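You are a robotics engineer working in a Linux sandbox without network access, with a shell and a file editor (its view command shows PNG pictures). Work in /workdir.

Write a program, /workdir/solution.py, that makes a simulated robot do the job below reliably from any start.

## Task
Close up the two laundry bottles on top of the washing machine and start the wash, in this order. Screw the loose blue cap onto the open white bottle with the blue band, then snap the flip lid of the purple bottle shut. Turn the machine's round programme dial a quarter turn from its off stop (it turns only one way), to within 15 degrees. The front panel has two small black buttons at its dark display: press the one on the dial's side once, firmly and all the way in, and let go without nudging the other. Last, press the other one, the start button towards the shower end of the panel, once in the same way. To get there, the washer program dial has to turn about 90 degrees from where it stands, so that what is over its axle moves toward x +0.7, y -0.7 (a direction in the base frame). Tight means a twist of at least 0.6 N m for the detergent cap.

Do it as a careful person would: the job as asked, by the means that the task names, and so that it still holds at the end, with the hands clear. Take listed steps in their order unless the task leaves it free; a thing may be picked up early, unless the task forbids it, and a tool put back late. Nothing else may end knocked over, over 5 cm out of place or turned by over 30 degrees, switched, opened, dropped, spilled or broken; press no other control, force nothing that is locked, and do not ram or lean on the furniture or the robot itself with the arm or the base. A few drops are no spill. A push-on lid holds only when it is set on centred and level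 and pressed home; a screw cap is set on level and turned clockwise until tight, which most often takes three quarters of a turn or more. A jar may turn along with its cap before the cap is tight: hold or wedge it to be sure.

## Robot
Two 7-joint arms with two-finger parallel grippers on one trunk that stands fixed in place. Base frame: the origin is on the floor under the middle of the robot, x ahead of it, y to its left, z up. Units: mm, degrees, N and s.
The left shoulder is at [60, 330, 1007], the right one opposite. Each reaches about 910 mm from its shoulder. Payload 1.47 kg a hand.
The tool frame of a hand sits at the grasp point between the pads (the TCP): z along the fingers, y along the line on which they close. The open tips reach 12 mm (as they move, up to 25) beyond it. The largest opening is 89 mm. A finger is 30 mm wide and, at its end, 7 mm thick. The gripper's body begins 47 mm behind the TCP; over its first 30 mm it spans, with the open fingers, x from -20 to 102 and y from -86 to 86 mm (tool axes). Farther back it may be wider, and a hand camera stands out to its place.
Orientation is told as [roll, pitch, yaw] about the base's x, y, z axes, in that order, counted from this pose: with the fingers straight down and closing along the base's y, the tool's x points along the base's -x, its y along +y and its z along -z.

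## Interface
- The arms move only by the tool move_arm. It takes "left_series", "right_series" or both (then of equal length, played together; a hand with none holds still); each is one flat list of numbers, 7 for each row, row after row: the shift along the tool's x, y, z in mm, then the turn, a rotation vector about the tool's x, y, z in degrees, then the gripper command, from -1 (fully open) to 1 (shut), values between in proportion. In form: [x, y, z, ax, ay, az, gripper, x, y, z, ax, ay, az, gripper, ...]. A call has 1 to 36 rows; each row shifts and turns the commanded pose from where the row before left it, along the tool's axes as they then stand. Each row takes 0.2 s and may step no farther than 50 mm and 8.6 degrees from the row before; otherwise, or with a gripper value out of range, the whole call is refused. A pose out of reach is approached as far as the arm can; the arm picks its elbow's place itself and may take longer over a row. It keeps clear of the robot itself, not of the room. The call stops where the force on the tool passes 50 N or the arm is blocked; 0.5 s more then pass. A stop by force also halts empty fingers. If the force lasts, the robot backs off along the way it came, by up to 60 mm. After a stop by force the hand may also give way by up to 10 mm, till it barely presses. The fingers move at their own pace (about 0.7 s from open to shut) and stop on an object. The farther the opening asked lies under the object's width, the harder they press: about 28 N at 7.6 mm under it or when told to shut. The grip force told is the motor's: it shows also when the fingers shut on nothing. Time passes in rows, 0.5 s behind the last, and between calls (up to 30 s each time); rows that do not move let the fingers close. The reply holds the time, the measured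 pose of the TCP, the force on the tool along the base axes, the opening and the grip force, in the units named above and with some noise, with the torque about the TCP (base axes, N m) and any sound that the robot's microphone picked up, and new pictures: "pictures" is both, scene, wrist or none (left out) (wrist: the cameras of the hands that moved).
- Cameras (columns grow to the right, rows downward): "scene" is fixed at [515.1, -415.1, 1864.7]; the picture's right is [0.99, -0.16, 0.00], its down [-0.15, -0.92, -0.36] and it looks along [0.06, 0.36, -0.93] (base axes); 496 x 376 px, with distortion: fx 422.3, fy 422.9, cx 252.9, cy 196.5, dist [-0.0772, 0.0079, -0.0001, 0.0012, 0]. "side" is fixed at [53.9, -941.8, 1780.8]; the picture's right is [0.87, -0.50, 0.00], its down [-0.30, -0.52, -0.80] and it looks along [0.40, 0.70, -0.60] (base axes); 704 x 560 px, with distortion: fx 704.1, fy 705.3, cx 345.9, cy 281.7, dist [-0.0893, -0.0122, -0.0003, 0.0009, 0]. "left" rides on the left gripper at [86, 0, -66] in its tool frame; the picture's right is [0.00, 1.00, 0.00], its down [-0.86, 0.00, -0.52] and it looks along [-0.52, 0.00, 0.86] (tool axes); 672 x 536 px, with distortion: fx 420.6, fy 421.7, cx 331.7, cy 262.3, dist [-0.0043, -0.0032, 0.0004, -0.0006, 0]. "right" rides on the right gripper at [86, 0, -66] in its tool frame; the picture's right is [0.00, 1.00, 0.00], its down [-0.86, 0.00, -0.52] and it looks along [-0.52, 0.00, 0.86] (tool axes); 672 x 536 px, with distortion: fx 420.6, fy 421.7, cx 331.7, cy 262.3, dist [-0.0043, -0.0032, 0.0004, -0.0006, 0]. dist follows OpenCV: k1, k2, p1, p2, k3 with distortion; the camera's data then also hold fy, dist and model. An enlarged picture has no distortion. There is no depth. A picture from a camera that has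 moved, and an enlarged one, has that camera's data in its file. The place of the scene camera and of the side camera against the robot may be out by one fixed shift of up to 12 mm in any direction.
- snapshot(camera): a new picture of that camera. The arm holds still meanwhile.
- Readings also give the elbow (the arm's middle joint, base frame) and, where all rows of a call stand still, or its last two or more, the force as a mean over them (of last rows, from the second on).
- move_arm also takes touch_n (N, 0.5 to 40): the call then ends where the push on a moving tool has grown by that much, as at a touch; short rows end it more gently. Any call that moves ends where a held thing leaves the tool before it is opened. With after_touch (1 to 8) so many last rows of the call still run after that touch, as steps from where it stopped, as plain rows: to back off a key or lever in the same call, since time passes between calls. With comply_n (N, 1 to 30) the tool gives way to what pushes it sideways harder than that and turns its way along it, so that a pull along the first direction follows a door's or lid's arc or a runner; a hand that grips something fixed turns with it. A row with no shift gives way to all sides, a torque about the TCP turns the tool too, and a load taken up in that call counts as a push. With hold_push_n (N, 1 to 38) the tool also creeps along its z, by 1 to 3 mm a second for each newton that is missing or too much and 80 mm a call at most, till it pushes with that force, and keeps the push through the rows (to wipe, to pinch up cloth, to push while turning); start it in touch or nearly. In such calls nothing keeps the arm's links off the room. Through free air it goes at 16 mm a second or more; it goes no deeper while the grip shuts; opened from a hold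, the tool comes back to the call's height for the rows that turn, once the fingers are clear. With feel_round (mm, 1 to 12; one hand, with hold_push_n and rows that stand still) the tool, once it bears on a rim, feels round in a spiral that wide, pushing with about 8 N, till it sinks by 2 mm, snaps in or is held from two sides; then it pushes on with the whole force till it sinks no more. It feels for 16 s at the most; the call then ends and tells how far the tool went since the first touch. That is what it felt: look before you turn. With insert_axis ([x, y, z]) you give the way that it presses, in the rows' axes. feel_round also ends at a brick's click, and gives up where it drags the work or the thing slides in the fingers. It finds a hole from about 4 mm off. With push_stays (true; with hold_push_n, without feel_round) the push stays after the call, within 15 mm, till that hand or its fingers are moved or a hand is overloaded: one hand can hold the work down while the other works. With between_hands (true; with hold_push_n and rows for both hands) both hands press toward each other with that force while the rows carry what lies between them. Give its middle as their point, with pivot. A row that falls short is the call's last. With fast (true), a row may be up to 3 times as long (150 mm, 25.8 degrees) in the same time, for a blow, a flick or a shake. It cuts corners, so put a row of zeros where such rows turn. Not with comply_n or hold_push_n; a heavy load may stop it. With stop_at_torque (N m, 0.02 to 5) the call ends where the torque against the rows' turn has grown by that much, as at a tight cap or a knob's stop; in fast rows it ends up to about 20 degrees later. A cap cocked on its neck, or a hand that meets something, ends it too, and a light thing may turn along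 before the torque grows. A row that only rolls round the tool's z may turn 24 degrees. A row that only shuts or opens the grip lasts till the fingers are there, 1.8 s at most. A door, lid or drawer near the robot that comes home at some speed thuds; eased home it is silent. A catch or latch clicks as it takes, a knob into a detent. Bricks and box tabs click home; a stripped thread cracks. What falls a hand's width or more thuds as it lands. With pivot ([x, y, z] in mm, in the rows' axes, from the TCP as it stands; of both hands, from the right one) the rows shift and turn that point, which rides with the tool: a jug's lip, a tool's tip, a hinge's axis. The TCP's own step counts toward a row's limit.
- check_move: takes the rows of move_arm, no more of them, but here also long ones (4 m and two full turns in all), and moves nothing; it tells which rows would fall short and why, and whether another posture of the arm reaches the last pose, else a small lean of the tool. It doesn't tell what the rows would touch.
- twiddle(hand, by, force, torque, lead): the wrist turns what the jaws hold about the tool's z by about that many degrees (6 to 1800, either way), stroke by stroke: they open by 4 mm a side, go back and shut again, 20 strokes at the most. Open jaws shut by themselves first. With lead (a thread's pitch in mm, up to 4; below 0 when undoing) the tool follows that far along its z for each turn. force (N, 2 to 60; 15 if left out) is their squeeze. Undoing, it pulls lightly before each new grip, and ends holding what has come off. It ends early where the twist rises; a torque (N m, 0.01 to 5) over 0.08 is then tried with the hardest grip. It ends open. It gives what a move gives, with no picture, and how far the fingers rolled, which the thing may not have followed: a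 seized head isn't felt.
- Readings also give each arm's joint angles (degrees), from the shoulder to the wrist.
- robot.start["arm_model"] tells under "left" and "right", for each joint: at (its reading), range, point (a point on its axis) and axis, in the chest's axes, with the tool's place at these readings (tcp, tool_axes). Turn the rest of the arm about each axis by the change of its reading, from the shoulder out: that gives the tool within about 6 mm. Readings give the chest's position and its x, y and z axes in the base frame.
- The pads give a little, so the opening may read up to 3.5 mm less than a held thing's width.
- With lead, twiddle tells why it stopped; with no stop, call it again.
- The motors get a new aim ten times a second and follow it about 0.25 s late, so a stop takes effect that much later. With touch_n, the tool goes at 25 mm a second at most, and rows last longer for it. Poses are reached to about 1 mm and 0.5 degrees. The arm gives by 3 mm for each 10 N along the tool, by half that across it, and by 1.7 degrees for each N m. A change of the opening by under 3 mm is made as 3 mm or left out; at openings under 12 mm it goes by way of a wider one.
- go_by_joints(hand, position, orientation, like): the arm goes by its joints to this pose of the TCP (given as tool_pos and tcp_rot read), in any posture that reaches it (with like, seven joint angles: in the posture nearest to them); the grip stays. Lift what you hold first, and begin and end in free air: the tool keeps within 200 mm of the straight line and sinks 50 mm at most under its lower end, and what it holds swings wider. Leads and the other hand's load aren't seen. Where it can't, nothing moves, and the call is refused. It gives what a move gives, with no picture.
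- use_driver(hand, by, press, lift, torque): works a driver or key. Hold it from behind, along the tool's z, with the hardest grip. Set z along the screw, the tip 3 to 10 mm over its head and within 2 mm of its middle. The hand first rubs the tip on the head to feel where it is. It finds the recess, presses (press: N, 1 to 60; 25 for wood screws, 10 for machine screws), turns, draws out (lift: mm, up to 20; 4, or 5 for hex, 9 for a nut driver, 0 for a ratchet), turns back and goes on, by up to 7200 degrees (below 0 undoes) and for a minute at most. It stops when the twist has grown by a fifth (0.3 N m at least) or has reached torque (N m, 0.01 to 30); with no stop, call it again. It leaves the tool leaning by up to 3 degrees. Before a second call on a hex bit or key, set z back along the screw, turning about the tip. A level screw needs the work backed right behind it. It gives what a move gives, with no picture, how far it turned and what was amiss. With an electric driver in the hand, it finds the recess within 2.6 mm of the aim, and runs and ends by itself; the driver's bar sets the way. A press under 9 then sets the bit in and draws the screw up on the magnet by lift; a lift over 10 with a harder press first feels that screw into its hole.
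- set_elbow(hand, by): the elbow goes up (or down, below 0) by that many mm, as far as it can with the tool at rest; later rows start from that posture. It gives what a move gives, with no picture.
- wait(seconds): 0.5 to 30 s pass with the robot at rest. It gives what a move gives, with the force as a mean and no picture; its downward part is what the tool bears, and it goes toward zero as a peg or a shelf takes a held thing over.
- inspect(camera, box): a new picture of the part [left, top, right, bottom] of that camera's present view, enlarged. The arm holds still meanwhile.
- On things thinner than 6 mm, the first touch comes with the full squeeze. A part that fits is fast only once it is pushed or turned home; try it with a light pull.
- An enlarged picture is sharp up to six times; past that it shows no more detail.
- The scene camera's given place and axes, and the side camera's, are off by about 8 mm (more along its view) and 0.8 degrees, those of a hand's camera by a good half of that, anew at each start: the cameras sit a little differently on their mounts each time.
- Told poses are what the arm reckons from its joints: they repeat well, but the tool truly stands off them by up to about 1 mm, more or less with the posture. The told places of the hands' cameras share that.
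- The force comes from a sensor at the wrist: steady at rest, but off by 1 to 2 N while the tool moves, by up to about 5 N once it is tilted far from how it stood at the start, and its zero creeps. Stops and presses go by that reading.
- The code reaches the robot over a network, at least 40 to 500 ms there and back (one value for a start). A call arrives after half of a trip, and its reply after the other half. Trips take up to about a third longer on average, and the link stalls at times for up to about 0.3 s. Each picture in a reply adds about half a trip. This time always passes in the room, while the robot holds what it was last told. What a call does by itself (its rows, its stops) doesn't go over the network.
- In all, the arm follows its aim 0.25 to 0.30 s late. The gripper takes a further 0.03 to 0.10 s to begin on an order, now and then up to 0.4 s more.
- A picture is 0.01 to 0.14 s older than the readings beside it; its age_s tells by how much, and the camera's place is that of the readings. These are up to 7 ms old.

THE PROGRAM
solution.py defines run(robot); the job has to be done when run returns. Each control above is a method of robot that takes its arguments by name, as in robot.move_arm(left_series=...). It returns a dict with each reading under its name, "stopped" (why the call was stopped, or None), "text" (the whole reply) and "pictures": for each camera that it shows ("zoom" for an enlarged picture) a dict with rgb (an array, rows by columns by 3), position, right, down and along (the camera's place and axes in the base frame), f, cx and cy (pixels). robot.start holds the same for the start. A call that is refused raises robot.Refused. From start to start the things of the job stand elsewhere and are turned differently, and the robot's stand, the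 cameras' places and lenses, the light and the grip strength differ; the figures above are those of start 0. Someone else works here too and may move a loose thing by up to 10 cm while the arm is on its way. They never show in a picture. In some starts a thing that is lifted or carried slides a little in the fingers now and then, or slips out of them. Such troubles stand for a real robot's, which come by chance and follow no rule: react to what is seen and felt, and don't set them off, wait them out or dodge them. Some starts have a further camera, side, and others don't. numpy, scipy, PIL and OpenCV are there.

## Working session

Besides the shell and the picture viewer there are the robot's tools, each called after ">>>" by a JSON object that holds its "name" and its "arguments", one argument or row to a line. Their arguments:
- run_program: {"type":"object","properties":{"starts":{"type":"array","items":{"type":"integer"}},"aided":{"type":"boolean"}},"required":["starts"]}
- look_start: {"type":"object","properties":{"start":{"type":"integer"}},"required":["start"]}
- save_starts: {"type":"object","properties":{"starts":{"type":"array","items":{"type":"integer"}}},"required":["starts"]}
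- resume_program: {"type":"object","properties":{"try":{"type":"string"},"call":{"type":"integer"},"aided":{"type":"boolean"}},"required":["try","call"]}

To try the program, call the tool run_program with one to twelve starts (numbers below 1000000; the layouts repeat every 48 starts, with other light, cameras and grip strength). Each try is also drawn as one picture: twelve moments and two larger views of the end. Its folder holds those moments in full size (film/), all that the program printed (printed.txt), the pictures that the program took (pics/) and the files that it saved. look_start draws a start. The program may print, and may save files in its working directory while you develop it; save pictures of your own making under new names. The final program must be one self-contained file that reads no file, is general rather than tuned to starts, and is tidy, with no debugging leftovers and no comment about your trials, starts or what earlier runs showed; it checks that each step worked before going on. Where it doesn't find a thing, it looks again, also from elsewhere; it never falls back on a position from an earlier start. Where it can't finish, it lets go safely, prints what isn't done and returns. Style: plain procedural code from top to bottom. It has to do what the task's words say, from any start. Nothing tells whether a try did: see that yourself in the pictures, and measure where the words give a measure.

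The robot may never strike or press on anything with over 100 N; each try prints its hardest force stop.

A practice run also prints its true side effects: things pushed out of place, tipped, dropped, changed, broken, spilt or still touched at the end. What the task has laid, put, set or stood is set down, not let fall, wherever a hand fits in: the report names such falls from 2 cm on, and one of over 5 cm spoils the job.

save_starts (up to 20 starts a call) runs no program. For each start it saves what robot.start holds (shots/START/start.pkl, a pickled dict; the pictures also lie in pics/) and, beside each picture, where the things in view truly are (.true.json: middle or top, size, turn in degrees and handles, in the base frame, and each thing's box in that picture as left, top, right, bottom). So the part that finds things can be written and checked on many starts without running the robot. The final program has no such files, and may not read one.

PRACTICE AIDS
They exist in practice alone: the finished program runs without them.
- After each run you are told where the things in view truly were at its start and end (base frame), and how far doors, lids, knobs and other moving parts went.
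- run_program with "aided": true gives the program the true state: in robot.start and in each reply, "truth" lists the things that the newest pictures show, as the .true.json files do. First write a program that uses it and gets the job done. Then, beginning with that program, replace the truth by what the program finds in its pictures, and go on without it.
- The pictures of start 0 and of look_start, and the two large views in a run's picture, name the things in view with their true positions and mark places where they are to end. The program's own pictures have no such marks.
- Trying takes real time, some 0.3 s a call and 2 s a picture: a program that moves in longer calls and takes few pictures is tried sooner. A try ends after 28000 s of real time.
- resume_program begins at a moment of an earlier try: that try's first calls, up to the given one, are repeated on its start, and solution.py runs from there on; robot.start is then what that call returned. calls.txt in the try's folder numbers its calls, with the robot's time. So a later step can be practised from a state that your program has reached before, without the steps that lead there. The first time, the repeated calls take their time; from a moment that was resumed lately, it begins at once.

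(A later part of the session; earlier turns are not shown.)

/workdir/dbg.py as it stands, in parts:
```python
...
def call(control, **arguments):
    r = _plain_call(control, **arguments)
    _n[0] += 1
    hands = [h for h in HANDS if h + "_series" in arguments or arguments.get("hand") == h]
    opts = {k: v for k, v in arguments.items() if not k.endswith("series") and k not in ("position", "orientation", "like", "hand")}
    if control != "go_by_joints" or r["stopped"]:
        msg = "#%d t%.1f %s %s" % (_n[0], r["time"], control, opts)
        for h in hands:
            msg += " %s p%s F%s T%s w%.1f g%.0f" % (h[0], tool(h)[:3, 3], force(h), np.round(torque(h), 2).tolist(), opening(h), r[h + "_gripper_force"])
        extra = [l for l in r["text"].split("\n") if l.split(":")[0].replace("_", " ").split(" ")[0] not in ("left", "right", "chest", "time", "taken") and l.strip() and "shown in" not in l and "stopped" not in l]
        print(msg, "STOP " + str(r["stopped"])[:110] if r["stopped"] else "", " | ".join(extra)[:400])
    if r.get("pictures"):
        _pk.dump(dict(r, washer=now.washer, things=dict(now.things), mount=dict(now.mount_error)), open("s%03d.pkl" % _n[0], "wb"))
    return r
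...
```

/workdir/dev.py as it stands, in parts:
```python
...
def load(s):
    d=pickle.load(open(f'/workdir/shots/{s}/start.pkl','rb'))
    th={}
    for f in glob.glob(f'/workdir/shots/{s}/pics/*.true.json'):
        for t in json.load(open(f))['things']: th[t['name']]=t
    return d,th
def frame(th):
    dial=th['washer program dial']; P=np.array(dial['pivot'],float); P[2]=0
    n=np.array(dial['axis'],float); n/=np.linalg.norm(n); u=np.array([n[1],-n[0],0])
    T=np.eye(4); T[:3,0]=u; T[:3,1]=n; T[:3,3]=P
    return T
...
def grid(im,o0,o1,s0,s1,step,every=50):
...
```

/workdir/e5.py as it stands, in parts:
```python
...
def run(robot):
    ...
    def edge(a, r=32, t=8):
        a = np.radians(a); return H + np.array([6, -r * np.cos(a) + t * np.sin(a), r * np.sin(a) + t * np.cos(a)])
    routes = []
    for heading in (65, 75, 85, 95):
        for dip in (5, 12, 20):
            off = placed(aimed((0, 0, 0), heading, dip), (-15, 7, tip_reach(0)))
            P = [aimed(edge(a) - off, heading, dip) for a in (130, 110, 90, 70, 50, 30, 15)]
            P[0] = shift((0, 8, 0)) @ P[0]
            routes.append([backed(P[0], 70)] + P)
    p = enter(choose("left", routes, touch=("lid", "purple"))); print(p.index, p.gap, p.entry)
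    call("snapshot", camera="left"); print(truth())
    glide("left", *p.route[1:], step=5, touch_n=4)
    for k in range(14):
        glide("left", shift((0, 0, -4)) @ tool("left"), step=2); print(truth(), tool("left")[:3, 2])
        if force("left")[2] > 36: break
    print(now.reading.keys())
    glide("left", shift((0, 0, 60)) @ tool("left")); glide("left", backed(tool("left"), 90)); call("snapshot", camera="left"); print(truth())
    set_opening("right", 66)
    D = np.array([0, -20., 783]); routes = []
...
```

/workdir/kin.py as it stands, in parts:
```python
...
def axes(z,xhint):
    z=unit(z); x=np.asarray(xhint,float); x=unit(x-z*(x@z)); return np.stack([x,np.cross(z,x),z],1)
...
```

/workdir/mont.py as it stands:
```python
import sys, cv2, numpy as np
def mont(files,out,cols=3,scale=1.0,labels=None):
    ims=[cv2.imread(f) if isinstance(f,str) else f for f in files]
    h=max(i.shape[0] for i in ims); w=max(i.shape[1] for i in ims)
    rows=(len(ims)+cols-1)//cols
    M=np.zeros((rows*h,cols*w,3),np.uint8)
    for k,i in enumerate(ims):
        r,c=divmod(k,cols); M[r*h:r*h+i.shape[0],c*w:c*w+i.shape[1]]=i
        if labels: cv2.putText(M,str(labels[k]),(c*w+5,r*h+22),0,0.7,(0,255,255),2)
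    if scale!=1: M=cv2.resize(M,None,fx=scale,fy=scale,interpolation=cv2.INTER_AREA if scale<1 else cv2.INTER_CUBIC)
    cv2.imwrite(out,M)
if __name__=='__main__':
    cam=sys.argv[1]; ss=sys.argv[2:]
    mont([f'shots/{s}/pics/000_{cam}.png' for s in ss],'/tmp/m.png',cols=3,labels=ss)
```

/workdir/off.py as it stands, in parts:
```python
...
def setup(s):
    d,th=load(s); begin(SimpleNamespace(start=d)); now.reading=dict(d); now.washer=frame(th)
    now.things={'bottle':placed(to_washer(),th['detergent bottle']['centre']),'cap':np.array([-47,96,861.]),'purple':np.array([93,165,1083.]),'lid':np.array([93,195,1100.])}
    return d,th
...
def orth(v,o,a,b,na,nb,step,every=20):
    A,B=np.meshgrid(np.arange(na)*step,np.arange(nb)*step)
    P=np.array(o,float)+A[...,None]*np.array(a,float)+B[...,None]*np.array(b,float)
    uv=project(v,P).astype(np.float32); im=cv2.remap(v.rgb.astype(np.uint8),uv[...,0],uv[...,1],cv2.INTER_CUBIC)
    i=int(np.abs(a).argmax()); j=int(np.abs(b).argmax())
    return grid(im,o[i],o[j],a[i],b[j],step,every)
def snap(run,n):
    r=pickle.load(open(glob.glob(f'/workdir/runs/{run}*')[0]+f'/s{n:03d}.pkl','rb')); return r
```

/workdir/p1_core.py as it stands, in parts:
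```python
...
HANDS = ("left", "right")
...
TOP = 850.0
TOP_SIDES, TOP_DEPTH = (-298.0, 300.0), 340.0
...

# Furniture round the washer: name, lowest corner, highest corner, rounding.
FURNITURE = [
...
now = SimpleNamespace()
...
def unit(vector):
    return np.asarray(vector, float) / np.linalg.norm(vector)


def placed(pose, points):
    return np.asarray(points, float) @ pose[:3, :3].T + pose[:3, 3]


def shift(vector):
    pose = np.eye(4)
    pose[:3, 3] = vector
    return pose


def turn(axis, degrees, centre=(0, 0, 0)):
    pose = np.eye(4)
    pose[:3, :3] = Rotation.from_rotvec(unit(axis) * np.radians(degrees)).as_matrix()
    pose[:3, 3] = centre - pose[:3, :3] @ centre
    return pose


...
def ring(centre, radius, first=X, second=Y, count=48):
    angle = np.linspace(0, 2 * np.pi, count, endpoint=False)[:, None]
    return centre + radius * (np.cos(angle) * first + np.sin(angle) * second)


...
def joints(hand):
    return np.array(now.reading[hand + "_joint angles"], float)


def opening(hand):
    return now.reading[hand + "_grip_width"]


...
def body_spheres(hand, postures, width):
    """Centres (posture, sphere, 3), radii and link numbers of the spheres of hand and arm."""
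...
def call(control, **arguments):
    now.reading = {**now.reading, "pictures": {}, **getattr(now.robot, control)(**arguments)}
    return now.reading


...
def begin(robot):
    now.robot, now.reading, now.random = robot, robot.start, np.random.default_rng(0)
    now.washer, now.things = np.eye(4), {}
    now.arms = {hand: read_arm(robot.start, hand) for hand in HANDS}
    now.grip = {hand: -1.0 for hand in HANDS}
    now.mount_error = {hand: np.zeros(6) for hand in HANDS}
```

View /tmp/m.png

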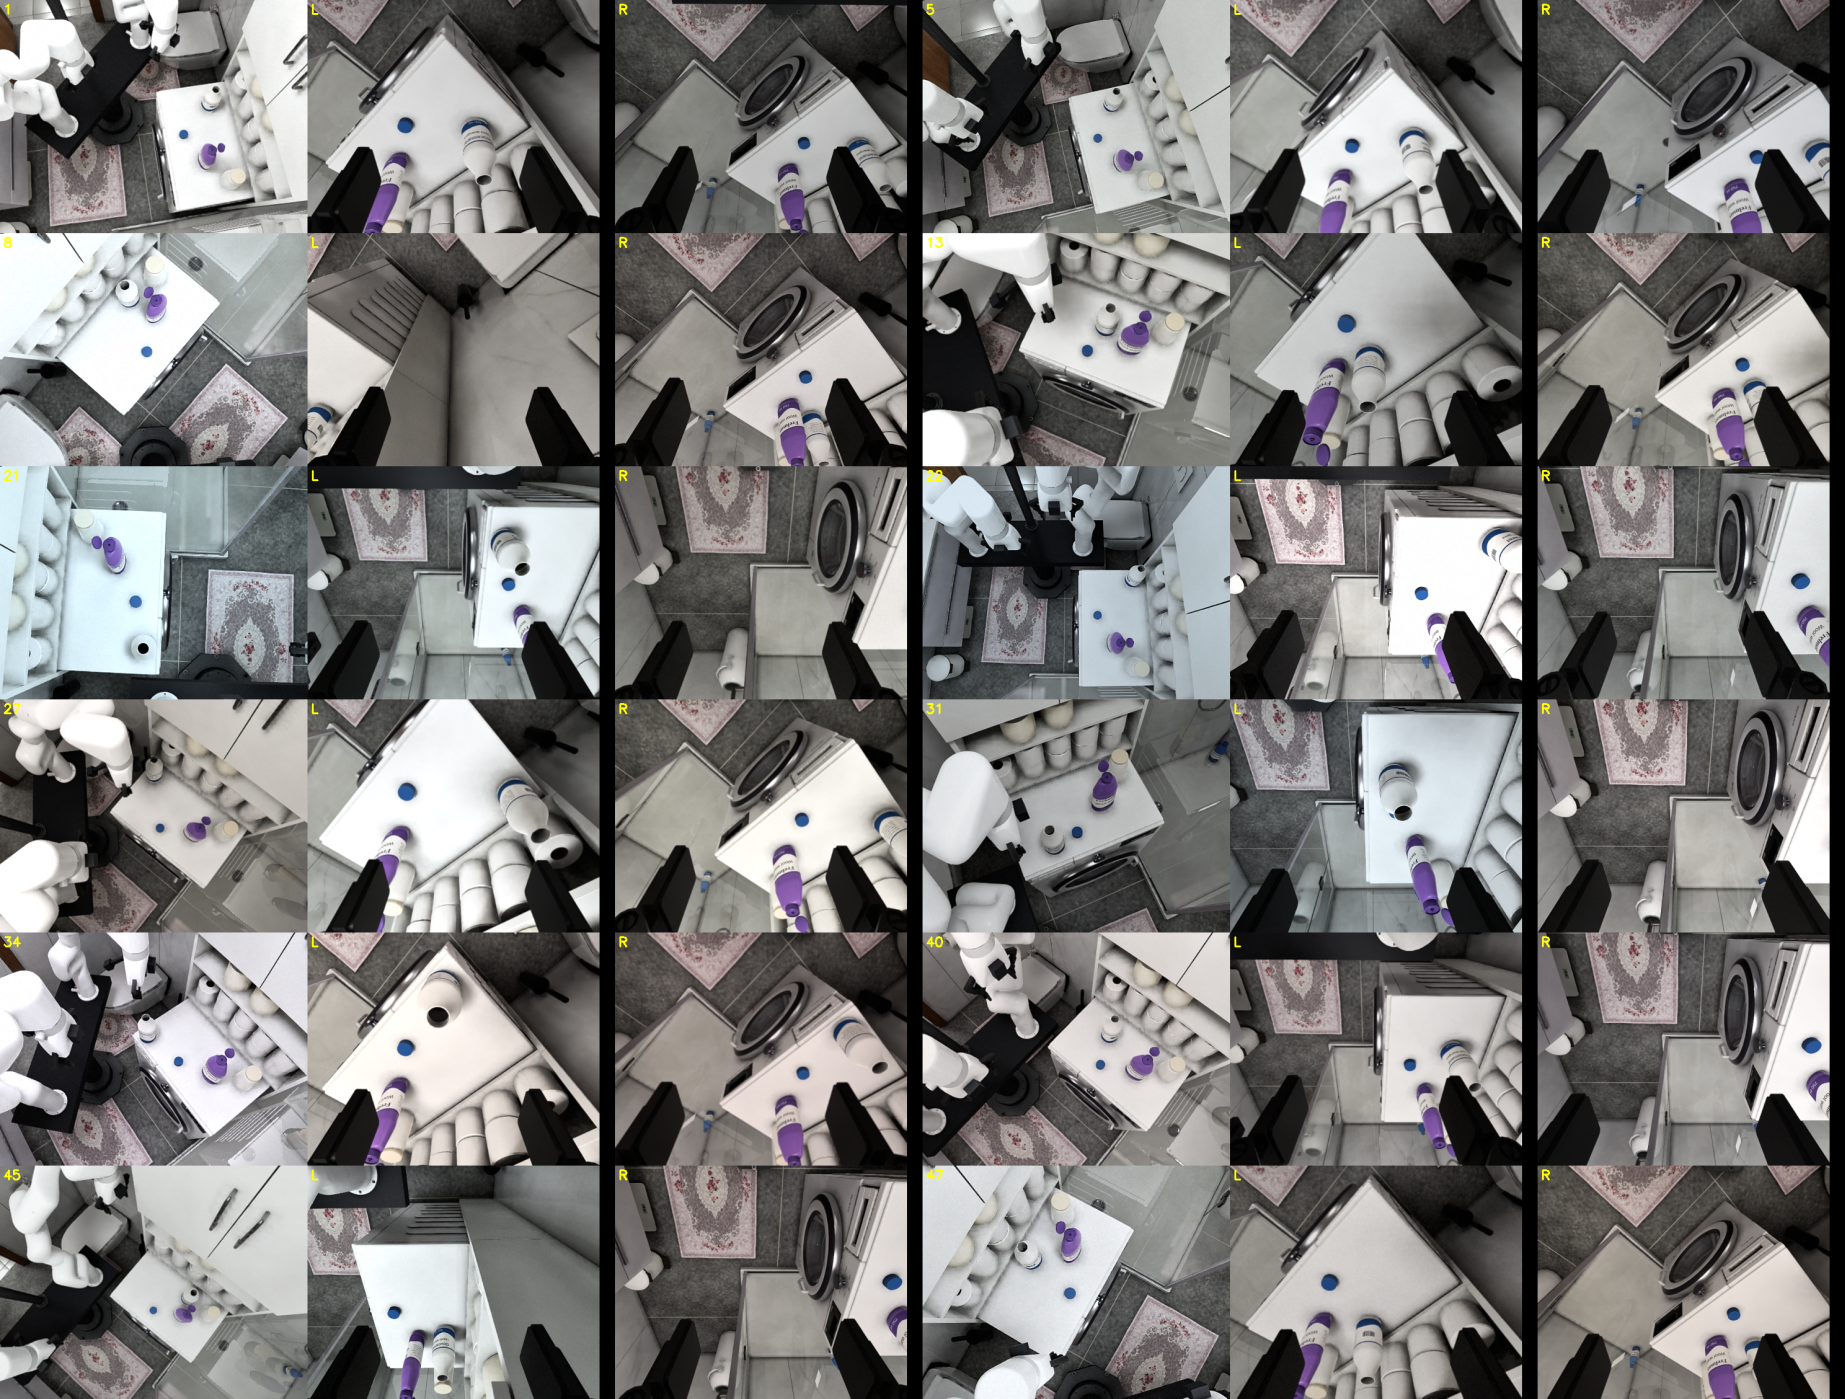

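```bash
cd /workdir && mv p2a_cam.py old_cam.py && cat > p2_vision.py <<'EOF'


# ------------------------------------------------------------------ cameras

def view_of(picture, hand=None):
    """A picture with its camera (pose in the base frame), its colour channels and the depth of the arms in it."""
    pose = shift(picture["position"])
    pose[:3, :3] = Rotation.from_matrix(np.c_[picture["right"], picture["down"], picture["along"]]).as_matrix()
    view = SimpleNamespace(pose=pose @ now.mounts.get(hand, np.eye(4)), dist=np.array(picture.get("dist") or [0.0] * 5),
                           focal=np.array([picture["f"], picture.get("fy", picture["f"])]),
                           centre=np.array([picture["cx"], picture["cy"]]))
    rgb = cv2.GaussianBlur(picture["rgb"].astype(np.float32), (0, 0), 0.7)
    grey = rgb.mean(2)
    white = np.median(rgb[grey >= np.percentile(grey, 65)], axis=0)
    red, green, blue = np.moveaxis(rgb * (white.mean() / white), 2, 0)
    level = rgb.max(2) + 25
    view.grey = grey
    view.channels = {"dark": -np.sqrt(grey / 128), "red": (red - np.maximum(green, blue)) / level,
                     "blue": np.clip(np.minimum(blue - red, 2.5 * (green - red)) / level, 0, 0.4) * 2,
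                     "purple": np.clip(np.minimum(red - green, (blue - green) / 1.5) / level, 0, 0.2) * 4}
    view.depth = np.full(grey.shape, 1e5, np.float32)
    spheres = [body_spheres(each, joints(each)[None], opening(each)) for each in HANDS]
    seen = placed(np.linalg.inv(view.pose) @ now.washer, np.concatenate([each[0][0] for each in spheres]))
    for centre, radius in sorted(zip(seen, np.concatenate([each[1] for each in spheres])), key=lambda s: -s[0][2]):
        if centre[2] > 2 * radius:
            pixel = tuple(int(value) for value in pixels_of(view, centre))
            cv2.circle(view.depth, pixel, int(view.focal[0] * radius / centre[2]), float(centre[2] - radius), -1)
    return view


def pixels_of(view, seen):
    """Pixels of points that are given in the camera's own axes."""
    k1, k2, p1, p2, k3 = view.dist
    x, y = (np.clip(seen[..., axis] / np.maximum(seen[..., 2], 1.0), -1.3, 1.3) for axis in (0, 1))
    square = x * x + y * y
    swell = 1 + square * (k1 + square * (k2 + square * k3)) + 2 * p1 * y + 2 * p2 * x
    return np.stack([x * swell + p2 * square, y * swell + p1 * square], -1) * view.focal + view.centre


def from_camera(view, pose):
    return np.linalg.inv(view.pose) @ now.washer @ pose


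def project(view, pose, points):
    return pixels_of(view, placed(from_camera(view, pose), points))


def eye(view, pose):
    """The camera's place in the frame of a thing."""
    return np.linalg.inv(from_camera(view, pose))[:3, 3]


def lookup(view, channel, seen):
    """The channel's values at points in the camera's axes; not a number where they are hidden or out of view."""
    column, row = np.moveaxis(np.rint(pixels_of(view, seen)).astype(int), -1, 0)
    height, width = view.grey.shape
    inside = (column >= 3) & (column < width - 3) & (row >= 3) & (row < height - 3) & (seen[..., 2] > 20)
    column, row = column * inside, row * inside
    return np.where(inside & (view.depth[row, column] > seen[..., 2]), view.channels[channel][row, column], np.nan)


def snapshot(camera):
    return view_of(call("snapshot", camera=camera)["pictures"][camera], camera)


# ------------------------------------------------------------------ fitting models to pictures

def standing(places, height):
    """Upright poses from rows of x, y and turn."""
    poses = np.tile(shift((0, 0, height)), (len(places), 1, 1))
    poses[:, :2, 3] = places[:, :2]
    poses[:, :3, :3] = Rotation.from_euler("z", places[:, 2], degrees=True).as_matrix()
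    return poses


def contrast(views, poses, probes):
    """How well a model fits at each pose. Each probe is a channel, points that are high in it,
    as many points that are low in it, a weight, and the side from which it shows (or None)."""
    total = np.zeros(len(poses))
    for view in views:
        frames = from_camera(view, poses).astype(np.float32)
        eyes = -np.einsum("nji,nj->ni", frames[:, :3, :3], frames[:, :3, 3])
        for channel, high, low, weight, side in probes:
            seen = np.float32([high, low])[:, None] @ frames[:, :3, :3].transpose(0, 2, 1) + frames[:, None, :3, 3]
            steps = np.tanh(4 * np.subtract(*lookup(view, channel, seen)))
            if side is not None:
                steps *= ((eyes[:, None] - high) * side).sum(-1) > 40
            total += weight * np.nan_to_num(steps).mean(1)
    return total


def search(views, places, height, probes, spread, count=3):
    """The few best, distinct upright poses for a model near the given places (x, y, turn)."""
    def scores_at(some):
        return np.concatenate([contrast(views, standing(part, height), probes)
                               for part in np.array_split(some, 1 + len(some) // 4000)])

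    scores = scores_at(places)
    best = np.argsort(-scores)[:80]
    places, scores = places[best], scores[best]
    for scale in (0.6, 0.5, 0.35, 0.25, 0.15):
        tried = places + scale * np.array(spread) * now.random.normal(size=(12, *places.shape))
        tried[0] = places
        scores = scores_at(tried.reshape(-1, 3)).reshape(12, -1)
        places, scores = tried[scores.argmax(0), np.arange(len(places))], scores.max(0)
    found = []
    for pose in standing(places[np.argsort(-scores)], height):
        if all(np.abs(placed(pose, 30 * X) - placed(other, 30 * X)).max() > 15 for other in found):
            found.append(pose)
    return found[:count]


def line(first, last, count):
    return np.linspace(first, last, count)


def edge_along(view, pose, channel, points, inward):
    """An edge along a run of points, with the channel high on the side towards which inward leads."""
    pixels = project(view, pose, points)
    along = np.gradient(pixels, axis=0)
    normals = along[:, ::-1] * (1, -1) / (np.linalg.norm(along, axis=1, keepdims=True) + 1e-9)
    normals *= np.sign(((pixels - project(view, pose, points + inward)) * normals).sum(1, keepdims=True))
    return channel, points, normals


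def silhouette(view, pose, channel, solid, count=60):
    """The edge round a convex solid, with the channel high inside."""
    pixels = project(view, pose, solid)
    hull = cv2.convexHull(pixels.astype(np.float32), returnPoints=False)[:, 0]
    hull = np.r_[hull, hull[0]]
    length = np.r_[0, np.cumsum(np.linalg.norm(np.diff(pixels[hull], axis=0), axis=1))]
    points = np.stack([np.interp(np.linspace(0, length[-1], count, endpoint=False), length, column)
                       for column in solid[hull].T], 1)
    return edge_along(view, pose, channel, points, 0.05 * (solid.mean(0) - points))


def find_edges(view, pose, channel, points, normals, reach):
    """Look across an edge, up to reach pixels each way, for the steepest fall of the channel.
    Returns the points in view, their normals, the edge's pixels and whether it is distinct there."""
    visible = ~np.isnan(lookup(view, channel, placed(from_camera(view, pose), points)))
    points, normals, offsets = points[visible], normals[visible], np.arange(-reach - 1, reach + 1.1, 0.25)
    across = project(view, pose, points)[:, None] + offsets[:, None] * normals[:, None]
    values = map_coordinates(view.channels[channel], [across[..., 1], across[..., 0]], order=1, mode="nearest")
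    fall, offsets = values[:, :-8] - values[:, 8:], offsets[4:-4]
    peak = (fall * np.exp(-0.7 * (offsets / reach) ** 2)).argmax(1)
    height = fall[np.arange(len(peak)), peak]
    weights = np.clip(fall - 0.6 * height[:, None], 0, None) * (np.abs(offsets - offsets[peak, None]) <= 2) + 1e-9
    offset = (weights * offsets).sum(1) / weights.sum(1)
    return points, normals, project(view, pose, points) + offset[:, None] * normals, height > 0.035


def align(views, pose, outline, doubt, reach):
    """Move a model till its outline lies on the edges in the views. doubt tells how far off it may be in each of its
    three shifts and three turns, reach how far (mm) to look. Returns the pose and how much of each edge was met."""
    def moved(values):
        change = shift(values[:3] * doubt[:3])
        change[:3, :3] = Rotation.from_rotvec(values[3:6] * doubt[3:], degrees=True).as_matrix()
        return pose @ change

    def misses(values):
        return [((project(view, moved(values), points) - pixels) * normals).sum(1) + 0.3 * values[6]
                for view, points, normals, pixels, _ in edges]

    values = np.zeros(7)
    for part in (1, 0.6, 0.3, 0.15, 0):
        edges, guess = [], moved(values)
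        for view in views:
            for channel, points, normals in outline(view, guess):
                distance = np.linalg.norm(points.mean(0) - eye(view, guess))
                pixels = np.clip(part * reach * view.focal[0] / distance, 2.5, 50)
                edges.append((view, *find_edges(view, guess, channel, points, normals, pixels)))
        distinct = np.concatenate([edge[-1] for edge in edges])
        values = least_squares(lambda v: np.r_[np.concatenate(misses(v))[distinct] / (0.7 + 3 * part), v / 2],
                               values, loss="cauchy").x
    met = [(edge[-1] & (np.abs(miss) < 1.6)).sum() for edge, miss in zip(edges, misses(values))]
    in_view = [len(edge[-1]) for edge in edges]
    met, in_view = (np.reshape(each, (len(views), -1)).sum(0) for each in (met, in_view))
    return moved(values), met / np.maximum(in_view, 20)


# ------------------------------------------------------------------ the hands' cameras and the washer

def calibrate(hand, grey):
    """Find how a hand's camera really sits on its mount, from the open fingers against a bright ground."""
    now.brightest[hand] = np.maximum(now.brightest.get(hand, 0), grey)
    view = SimpleNamespace(**vars(now.first_views[hand]))
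    view.pose, view.depth = now.washer, np.full(grey.shape, np.inf)
    view.channels = {"dark": -cv2.GaussianBlur(now.brightest[hand], (0, 0), 0.3) / 400}

    def outline(_, pose):
        runs = [(line(first, last, count) * (1, side, 1), (5, 47 * side, -5))
                for side in (1, -1) for first, last, count in FINGER_EDGES]
        runs = [(placed(np.linalg.inv(MOUNT), run), placed(np.linalg.inv(MOUNT), middle)) for run, middle in runs]
        parts = [edge_along(view, pose, "dark", run, 0.05 * (middle - run)) for run, middle in runs]
        return [("dark", np.concatenate([part[1] for part in parts]), np.concatenate([part[2] for part in parts]))]

    pose, (met,) = align([view], np.eye(4), outline, np.array([3, 3, 3, 0.3, 0.3, 0.3]), 6)
    if met > 0.55:
        now.mounts[hand] = np.linalg.inv(pose)
    return met


def display_sides(count):
    (left, right), (low, high) = DISPLAY
    return [(line((left, 0, low + 4), (left, 0, high - 4), count // 2), X),
            (line((right, 0, low + 4), (right, 0, high - 4), count // 2), -X),
            (line((left + 4, 0, low), (right - 4, 0, low), count), Z),
            (line((left + 4, 0, high), (right - 4, 0, high), count), -Z)]


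def top_sides(count):
    left, right = TOP_SIDES
    return [(line((left, 20, TOP), (left, TOP_DEPTH - 30, TOP), count), X),
            (line((right, 20, TOP), (right, TOP_DEPTH - 30, TOP), count), -X),
            (line((left + 20, 0, TOP), (right - 20, 0, TOP), 2 * count), Y)]


def washer_probes(gap):
    """The top is brighter than what lies round it; the display and the door's ring are darker."""
    spokes = ring(np.zeros(3), 1, X, Z, 10)
    return [("dark", np.concatenate([run - gap * inward for run, inward in top_sides(4)]),
             np.concatenate([run + gap * inward for run, inward in top_sides(4)]), 1.5, None),
            ("dark", np.concatenate([run + gap * inward for run, inward in display_sides(4)]),
             np.concatenate([run - min(gap, 12) * inward for run, inward in display_sides(4)]), 0.7, -Y),
            ("dark", (0, -38, 495) + 200 * spokes, (0, -45, 495) + 165 * spokes, 0.5, -Y)]


def find_washer(views):
    """Returns the washer's pose in the present frame and how well it fits."""
    x, y, facing = np.mgrid[200:1000:40, -800:801:40, 0:360:8].reshape(3, -1)
    in_front = y * np.cos(np.radians(facing)) - x * np.sin(np.radians(facing)) > 100
    places = np.c_[x, y, facing][in_front & (np.hypot(x, y) < 1000)].astype(float)
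    rough = search(views, places, 0, washer_probes(25), (40, 40, 8), 12)
    places = np.array([(pose[0, 3], pose[1, 3], np.degrees(np.arctan2(pose[1, 0], pose[0, 0]))) for pose in rough])
    pose = search(views, np.repeat(places, 6, 0), 0, washer_probes(9), (14, 14, 2.5), 1)[0]
    return pose, contrast(views, pose[None], washer_probes(9))[0]
EOF
python - <<'EOF'
s=open('/workdir/p1_core.py').read()
s=s.replace('''    now.mount_error = {hand: np.zeros(6) for hand in HANDS}''','''    now.mounts, now.brightest = {}, {}
    now.first_views = {camera: view_of(picture) for camera, picture in robot.start["pictures"].items()}''')
s=s.replace('''# Furniture round the washer''','''DISPLAY = (107.0, 275.0), (742.0, 826.0)

# A hand's camera in the tool frame, and the edges of one open finger that it sees: two ends, number of samples.
MOUNT = np.array([[0, -0.85584, -0.51724, 86.64], [1, 0, 0, 0], [0, -0.51724, 0.85584, -66.51], [0, 0, 0, 1]])
FINGER_EDGES = [((13.66, 52.35, 10.79), (13.68, 52.40, -0.19), 8), ((13.69, 53.42, -6.19), (13.73, 53.50, -21.16), 10),
                ((13.36, 51.50, 12.61), (13.36, 48.50, 12.61), 4), ((10.99, 44.53, 12.00), (-10.01, 44.56, 11.99), 12),
                ((-15.05, 44.34, 5.97), (-15.07, 44.28, -20.04), 14)]

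# Furniture round the washer''')
s=s.replace('''{**now.reading, "pictures": {},''','''{**now.reading, "pictures": {}, "heard": "",''')
open('/workdir/p1_core.py','w').write(s)
s=open('/workdir/dbg.py').read().replace('mount=dict(now.mount_error)','mounts=dict(now.mounts)'); open('/workdir/dbg.py','w').write(s)
s=open('/workdir/off.py').read().replace('project(v,P)','project(v,np.eye(4),P)').replace("v.rgb.astype(np.uint8)","v.rgb")
s+='''
_vo=view_of
def view_of(p,hand=None):
    v=_vo(p,hand); v.rgb=p['rgb']; return v
def yaw(P): return np.degrees(np.arctan2(P[1,0],P[0,0]))
'''
open('/workdir/off.py','w').write(s)
EOF
cat > t15.py <<'EOF'
from off import *
cams=sys.argv[1].split(',')
E=[]
for s in range(0,48):
    d,th=load(s); begin(SimpleNamespace(start=d)); t=time.time()
    P,sc=find_washer([now.first_views[c] for c in cams]); T=frame(th); e=np.linalg.inv(T)@P
    E.append((*e[:2,3],yaw(e),sc))
    if np.abs(e[:2,3]).max()>12 or abs(yaw(e))>1.5: print(s,e[:2,3],round(yaw(e),1),round(sc,2),contrast([now.first_views[c] for c in cams],T[None],washer_probes(9)).round(2),round(time.time()-t,1))
E=np.array(E); print(np.median(E,0),E.std(0),E[:,3].min(),time.time()-t)
EOF
(python t15.py scene,left,right > /tmp/a.txt &  python t15.py scene,left,right,side > /tmp/b.txt; wait); cat /tmp/a.txt /tmp/b.txt
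```

```text
Traceback (most recent call last):
  File "/workdir/t15.py", line 5, in <module>
    d,th=load(s); begin(SimpleNamespace(start=d)); t=time.time()
                  ~~~~~^^^^^^^^^^^^^^^^^^^^^^^^^^
  File "/workdir/p1_core.py", line 464, in begin
    now.first_views = {camera: view_of(picture) for camera, picture in robot.start["pictures"].items()}
                               ~~~~~~~^^^^^^^^^
  File "/workdir/off.py", line 42, in view_of
    v=_vo(p,hand); v.rgb=p['rgb']; return v
  File "/workdir/p2_vision.py", line 9, in view_of
    view = SimpleNamespace(pose=pose @ now.mounts.get(hand, np.eye(4)), dist=np.array(picture.get("dist") or [0.0] * 5),
                                                                                      ^^^^^^^^^^^^^^^^^^^^^^^^^^^^^^^^
ValueError: The truth value of an array with more than one element is ambiguous. Use a.any() or a.all()
Traceback (most recent call last):
  File "/workdir/t15.py", line 5, in <module>
    d,th=load(s); begin(SimpleNamespace(start=d)); t=time.time()
                  ~~~~~^^^^^^^^^^^^^^^^^^^^^^^^^^
  File "/workdir/p1_core.py", line 464, in begin
    now.first_views = {camera: view_of(picture) for camera, picture in robot.start["pictures"].items()}
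                               ~~~~~~~^^^^^^^^^
  File "/workdir/off.py", line 42, in view_of
    v=_vo(p,hand); v.rgb=p['rgb']; return v
  File "/workdir/p2_vision.py", line 9, in view_of
    view = SimpleNamespace(pose=pose @ now.mounts.get(hand, np.eye(4)), dist=np.array(picture.get("dist") or [0.0] * 5),
                                                                                      ^^^^^^^^^^^^^^^^^^^^^^^^^^^^^^^^
ValueError: The truth value of an array with more than one element is ambiguous. Use a.any() or a.all()
```

```bash
cd /workdir && python - <<'EOF'
s=open('/workdir/p2_vision.py').read()
s=s.replace('''    view = SimpleNamespace(pose=pose @ now.mounts.get(hand, np.eye(4)), dist=np.array(picture.get("dist") or [0.0] * 5),
''','''    view = SimpleNamespace(pose=pose @ now.mounts.get(hand, np.eye(4)), dist=picture.get("dist", np.zeros(5)),
''')
open('/workdir/p2_vision.py','w').write(s)
EOF
export OMP_NUM_THREADS=1 OPENBLAS_NUM_THREADS=1; (python t15.py scene,left,right > /tmp/a.txt &  python t15.py scene,left,right,side > /tmp/b.txt; wait); cat /tmp/a.txt /tmp/b.txt
```

```text
1 [-21.4  -6.7] -0.8 2.83 [1.9] 0.5
5 [  5.4 -15.4] 1.9 3.23 [2.5] 0.5
6 [ 5.2 -4.3] 1.8 3.23 [2.7] 0.6
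7 [ 6.8 -7. ] 2.4 3.1 [2.2] 0.5
12 [ -7.5 -18.2] 2.4 2.94 [1.9] 0.5
15 [  1.3 -16. ] 0.4 3.55 [1.9] 0.6
18 [ -9.2 -17.9] 0.7 2.89 [0.8] 0.5
19 [  3.2 -11.2] 2.0 2.47 [1.7] 0.6
26 [ -1.6 -11. ] 1.6 2.92 [2.2] 0.6
30 [ 0.4 -1. ] 2.0 3.06 [2.4] 0.5
40 [ -6.7 -12.1] -2.1 2.89 [2.1] 0.5
44 [  0.1 -13.3] 1.6 3.27 [2.6] 0.5
[-0.  -4.9  0.7  3.2] [5.9 6.5 1.  0.5] 1.9533282602205873 0.5436222553253174
1 [-12.4  -5.6] -0.8 4.09 [3.4] 0.7
3 [ -1.7 -12.1] 1.4 3.54 [2.2] 0.7
6 [ 6.2 -2.4] 1.6 4.99 [4.2] 0.7
7 [ 6.2 -6.1] 2.0 4.33 [3.5] 0.7
8 [13.3 -2.2] 1.1 2.66 [2.2] 0.7
11 [-4.1 14.2] 0.4 4.56 [3.] 0.8
12 [ -9.9 -25. ] 1.6 4.16 [2.4] 0.7
14 [-13.4   6.6] 0.9 3.8 [3.1] 0.7
15 [ -0.8 -14. ] -0.3 3.5 [2.6] 0.8
18 [ -8.1 -17.7] 0.7 3.44 [1.7] 0.7
23 [-20.1 -12.6] -1.7 3.99 [1.7] 0.8
30 [-0.7 -2.4] 1.6 3.76 [3.] 0.6
31 [14.8 -5. ] 1.4 4.19 [3.4] 0.6
33 [  2.3 -16.1] 0.8 3.65 [3.] 0.7
40 [ -5.9 -11.6] -1.7 4.11 [3.5] 0.7
41 [-13.5  -7.2] 0.3 3.82 [2.7] 0.7
46 [7.4 4.8] 2.1 4.26 [4.1] 0.7
[-0.8 -4.1  0.7  4.1] [7.  7.1 0.8 0.5] 2.6565805613063276 0.6993377208709717
```

```bash
cd /workdir && cat > t16.py <<'EOF'
from off import *
np.set_printoptions(precision=2)
M=[];rows={}
for s in range(48):
    d,th=load(s); begin(SimpleNamespace(start=d))
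    for h in HANDS:
        met=calibrate(h,d['pictures'][h]['rgb'].mean(2).astype(np.float32)); m=now.mounts.get(h)
        if m is None: print(s,h,met); continue
        M.append((*m[:3,3],*Rotation.from_matrix(m[:3,:3]).as_rotvec(degrees=True),met))
    now.washer=frame(th)
    for h in HANDS:
        if h not in now.mounts: continue
        v=view_of(d['pictures'][h],h); e=eye(v,np.eye(4))
        sides=[('top%d'%k,run,-inw) for k,(run,inw) in enumerate(top_sides(20))]
        if e[1]<-80: sides+=[('disp%d'%k,run,inw) for k,(run,inw) in enumerate(display_sides(30))]
        for name,run,inw in sides:
            pts,n,px,ok=find_edges(v,np.eye(4),*edge_along(v,np.eye(4),'dark',run,inw),8)
            if ok.sum()<6: continue
            per=((project(v,np.eye(4),pts+inw)-project(v,np.eye(4),pts))*n).sum(1)
            off=((px-project(v,np.eye(4),pts))*n).sum(1)/per
            rows.setdefault((name,h,e[0]<-298 if name=='top0' else e[1]<0 if name=='top2' else 0),[]).append(np.median(off[ok])*inw.sum())
        # cap
        pose=shift((-46.7,96.2,861))
        solid=np.r_[ring(-11*Z,21.2),ring(11*Z,21.2)]
        P,met=align([v],pose,lambda vv,pp:[silhouette(vv,pp,'blue',solid)],np.array([8,8,0,0,0,0.]),10)
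        if met[0]>0.6:
            ray=P[:3,3]-e; err=P[:3,3]-pose[:3,3]; rows.setdefault(('cap',h,'u'),[]).append(err[0]); rows.setdefault(('cap',h,'v'),[]).append(err[1])
            v0=view_of(d['pictures'][h]); P,met=align([v0],pose,lambda vv,pp:[silhouette(vv,pp,'blue',solid)],np.array([8,8,0,0,0,0.]),14); err=P[:3,3]-pose[:3,3]
            rows.setdefault(('cap uncal',h,'u'),[]).append(err[0]); rows.setdefault(('cap uncal',h,'v'),[]).append(err[1])
M=np.array(M); print(len(M),M.mean(0),M.std(0),np.sort(M[:,6])[:10])
for k,v in sorted(rows.items()): print(k,len(v),np.round([np.median(v),1.48*np.median(np.abs(v-np.median(v))),np.abs(v-np.median(v)).max()],1))
EOF
export OMP_NUM_THREADS=1 OPENBLAS_NUM_THREADS=1; time python t16.py
```

```text
3 left 0.09782608695652174
18 right 0.2717391304347826
35 left 0.3684210526315789
42 right 0.38095238095238093
46 left 0.4838709677419355
91 [-0.09  0.29 -0.07  0.13  0.14 -0.11  0.93] [1.65 2.33 4.89 0.94 0.59 0.85 0.1 ] [0.55 0.56 0.62 0.7  0.73 0.75 0.76 0.8  0.81 0.82]
('cap', 'left', 'u') 36 [-0.8  5.  30.8]
('cap', 'left', 'v') 36 [ 1.1  4.2 11.4]
('cap', 'right', 'u') 43 [ 1.1  4.2 27.2]
('cap', 'right', 'v') 43 [-0.5  9.3 20.3]
('cap uncal', 'left', 'u') 36 [ 1.7  4.1 17.4]
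('cap uncal', 'left', 'v') 36 [-1.1  4.8  8.6]
('cap uncal', 'right', 'u') 43 [0.8 3.2 9.1]
('cap uncal', 'right', 'v') 43 [-3.4  5.3 16.1]
('disp0', 'left', 0) 9 [-5.6 23.7 25.4]
('disp0', 'right', 0) 46 [ 1.5  9.  18.3]
('disp1', 'left', 0) 4 [-6.9  8.8 23.9]
('disp1', 'right', 0) 42 [ 1.  13.8 29.2]
('disp2', 'left', 0) 9 [ 1.1 19.4 52.6]
('disp2', 'right', 0) 46 [-0.7 18.8 35.2]
('disp3', 'left', 0) 7 [-8.5 23.  31.5]
('disp3', 'right', 0) 44 [-2.7 15.  28.2]
('top0', 'left', np.False_) 7 [1.  4.9 4.4]
('top0', 'left', np.True_) 35 [-1.9  5.4  8.8]
('top0', 'right', np.False_) 35 [ 1.9  4.2 12.9]
('top1', 'left', 0) 24 [-3.2  9.  21.1]
('top1', 'right', 0) 42 [-3.9  8.4 26.3]
('top2', 'left', np.False_) 12 [ 4.9  4.2 12.8]
('top2', 'left', np.True_) 25 [-1.7  4.2  5.4]
('top2', 'right', np.True_) 46 [-2.9  7.4 10.6]
real	0m29.422s
user	0m28.676s
sys	0m0.199s
```

```bash
cd /workdir && python - <<'EOF'
s=open('/workdir/p2_vision.py').read()
s=s.replace('''        values = least_squares(lambda v: np.r_[np.concatenate(misses(v))[distinct] / (0.7 + 3 * part), v / 2],
                               values, loss="cauchy").x
''','''        values = least_squares(lambda v: np.r_[np.arctan(np.concatenate(misses(v))[distinct] / (NOISE + 4 * part)), v],
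                               values, ftol=1e-4).x
''').replace("def view_of(","NOISE = 1.0\ndef view_of(")
open('/workdir/p2_vision.py','w').write(s)
s=open('/workdir/off.py').read()
s+='''
def restore(run,n,s=None):
    """state of a logged snapshot"""
    folder=glob.glob(f'/workdir/runs/{run}*')[0]; r=snap(run,n)
    d=pickle.load(open(folder+'/start.pkl','rb')) if os.path.exists(folder+'/start.pkl') else load(int(folder.split('start')[-1]))[0]
    begin(SimpleNamespace(start=d))
    if 'mounts' in r: now.mounts=r['mounts']
    else:
        for h in HANDS: calibrate(h,d['pictures'][h]['rgb'].mean(2).astype(np.float32))
    now.reading=r; now.washer=r['washer']; now.things=dict(r['things'])
    cam=list(r['pictures'])[0]; return view_of(r['pictures'][cam],cam)
import os
'''
open('/workdir/off.py','w').write(s)
EOF
cat > t17.py <<'EOF'
from off import *
ims=[]
def facing(v,c,z0,z1,half,step,near=0):
    e=eye(v,np.eye(4)); f=unit(np.r_[(e-c)[:2],0]); a=np.cross(Z,f)
    A,B=np.meshgrid(np.arange(-half,half,step),np.arange(z1,z0,-step))
    P=np.r_[c[:2],0]+near*f+A[...,None]*a+B[...,None]*Z
    uv=project(v,np.eye(4),P).astype(np.float32); im=cv2.remap(v.rgb,uv[...,0],uv[...,1],cv2.INTER_CUBIC); print(e)
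    return grid(im,-half,z1,1,-1,step,10)
v=restore('011',33); c=np.array([-169,130.8,0])
ims+=[facing(v,c,840,1050,55,.25),facing(v,c,840,1050,55,.25,35.6)]
d,th=setup(0); pic=lambda n:list(pickle.load(open(f'runs/004_start0/{n}.pkl','rb'))['pictures'].values())[0]
calibrate('right',np.max([pic(n)['rgb'].mean(2) for n in ('a1','a7','a9')],0).astype(np.float32))
now.reading['right_joint angles']=[0,0,0,10,0,0,0]
v=view_of(pic('a9'),'right'); c=np.array([92.7,165.8,0]); ims+=[facing(v,c,925,1135,55,.25)]
v=view_of(pic('a10'),'right'); ims+=[facing(v,c,1035,1135,30,.12)]
mont(ims,'/tmp/m.png',cols=4)
EOF
python t17.py
```

```text
[ -54.4   -2.8 1016.7]
[ -54.4   -2.8 1016.7]
[  61.3  -25.9 1174.4]
[  61.3  -26.  1174.4]
```

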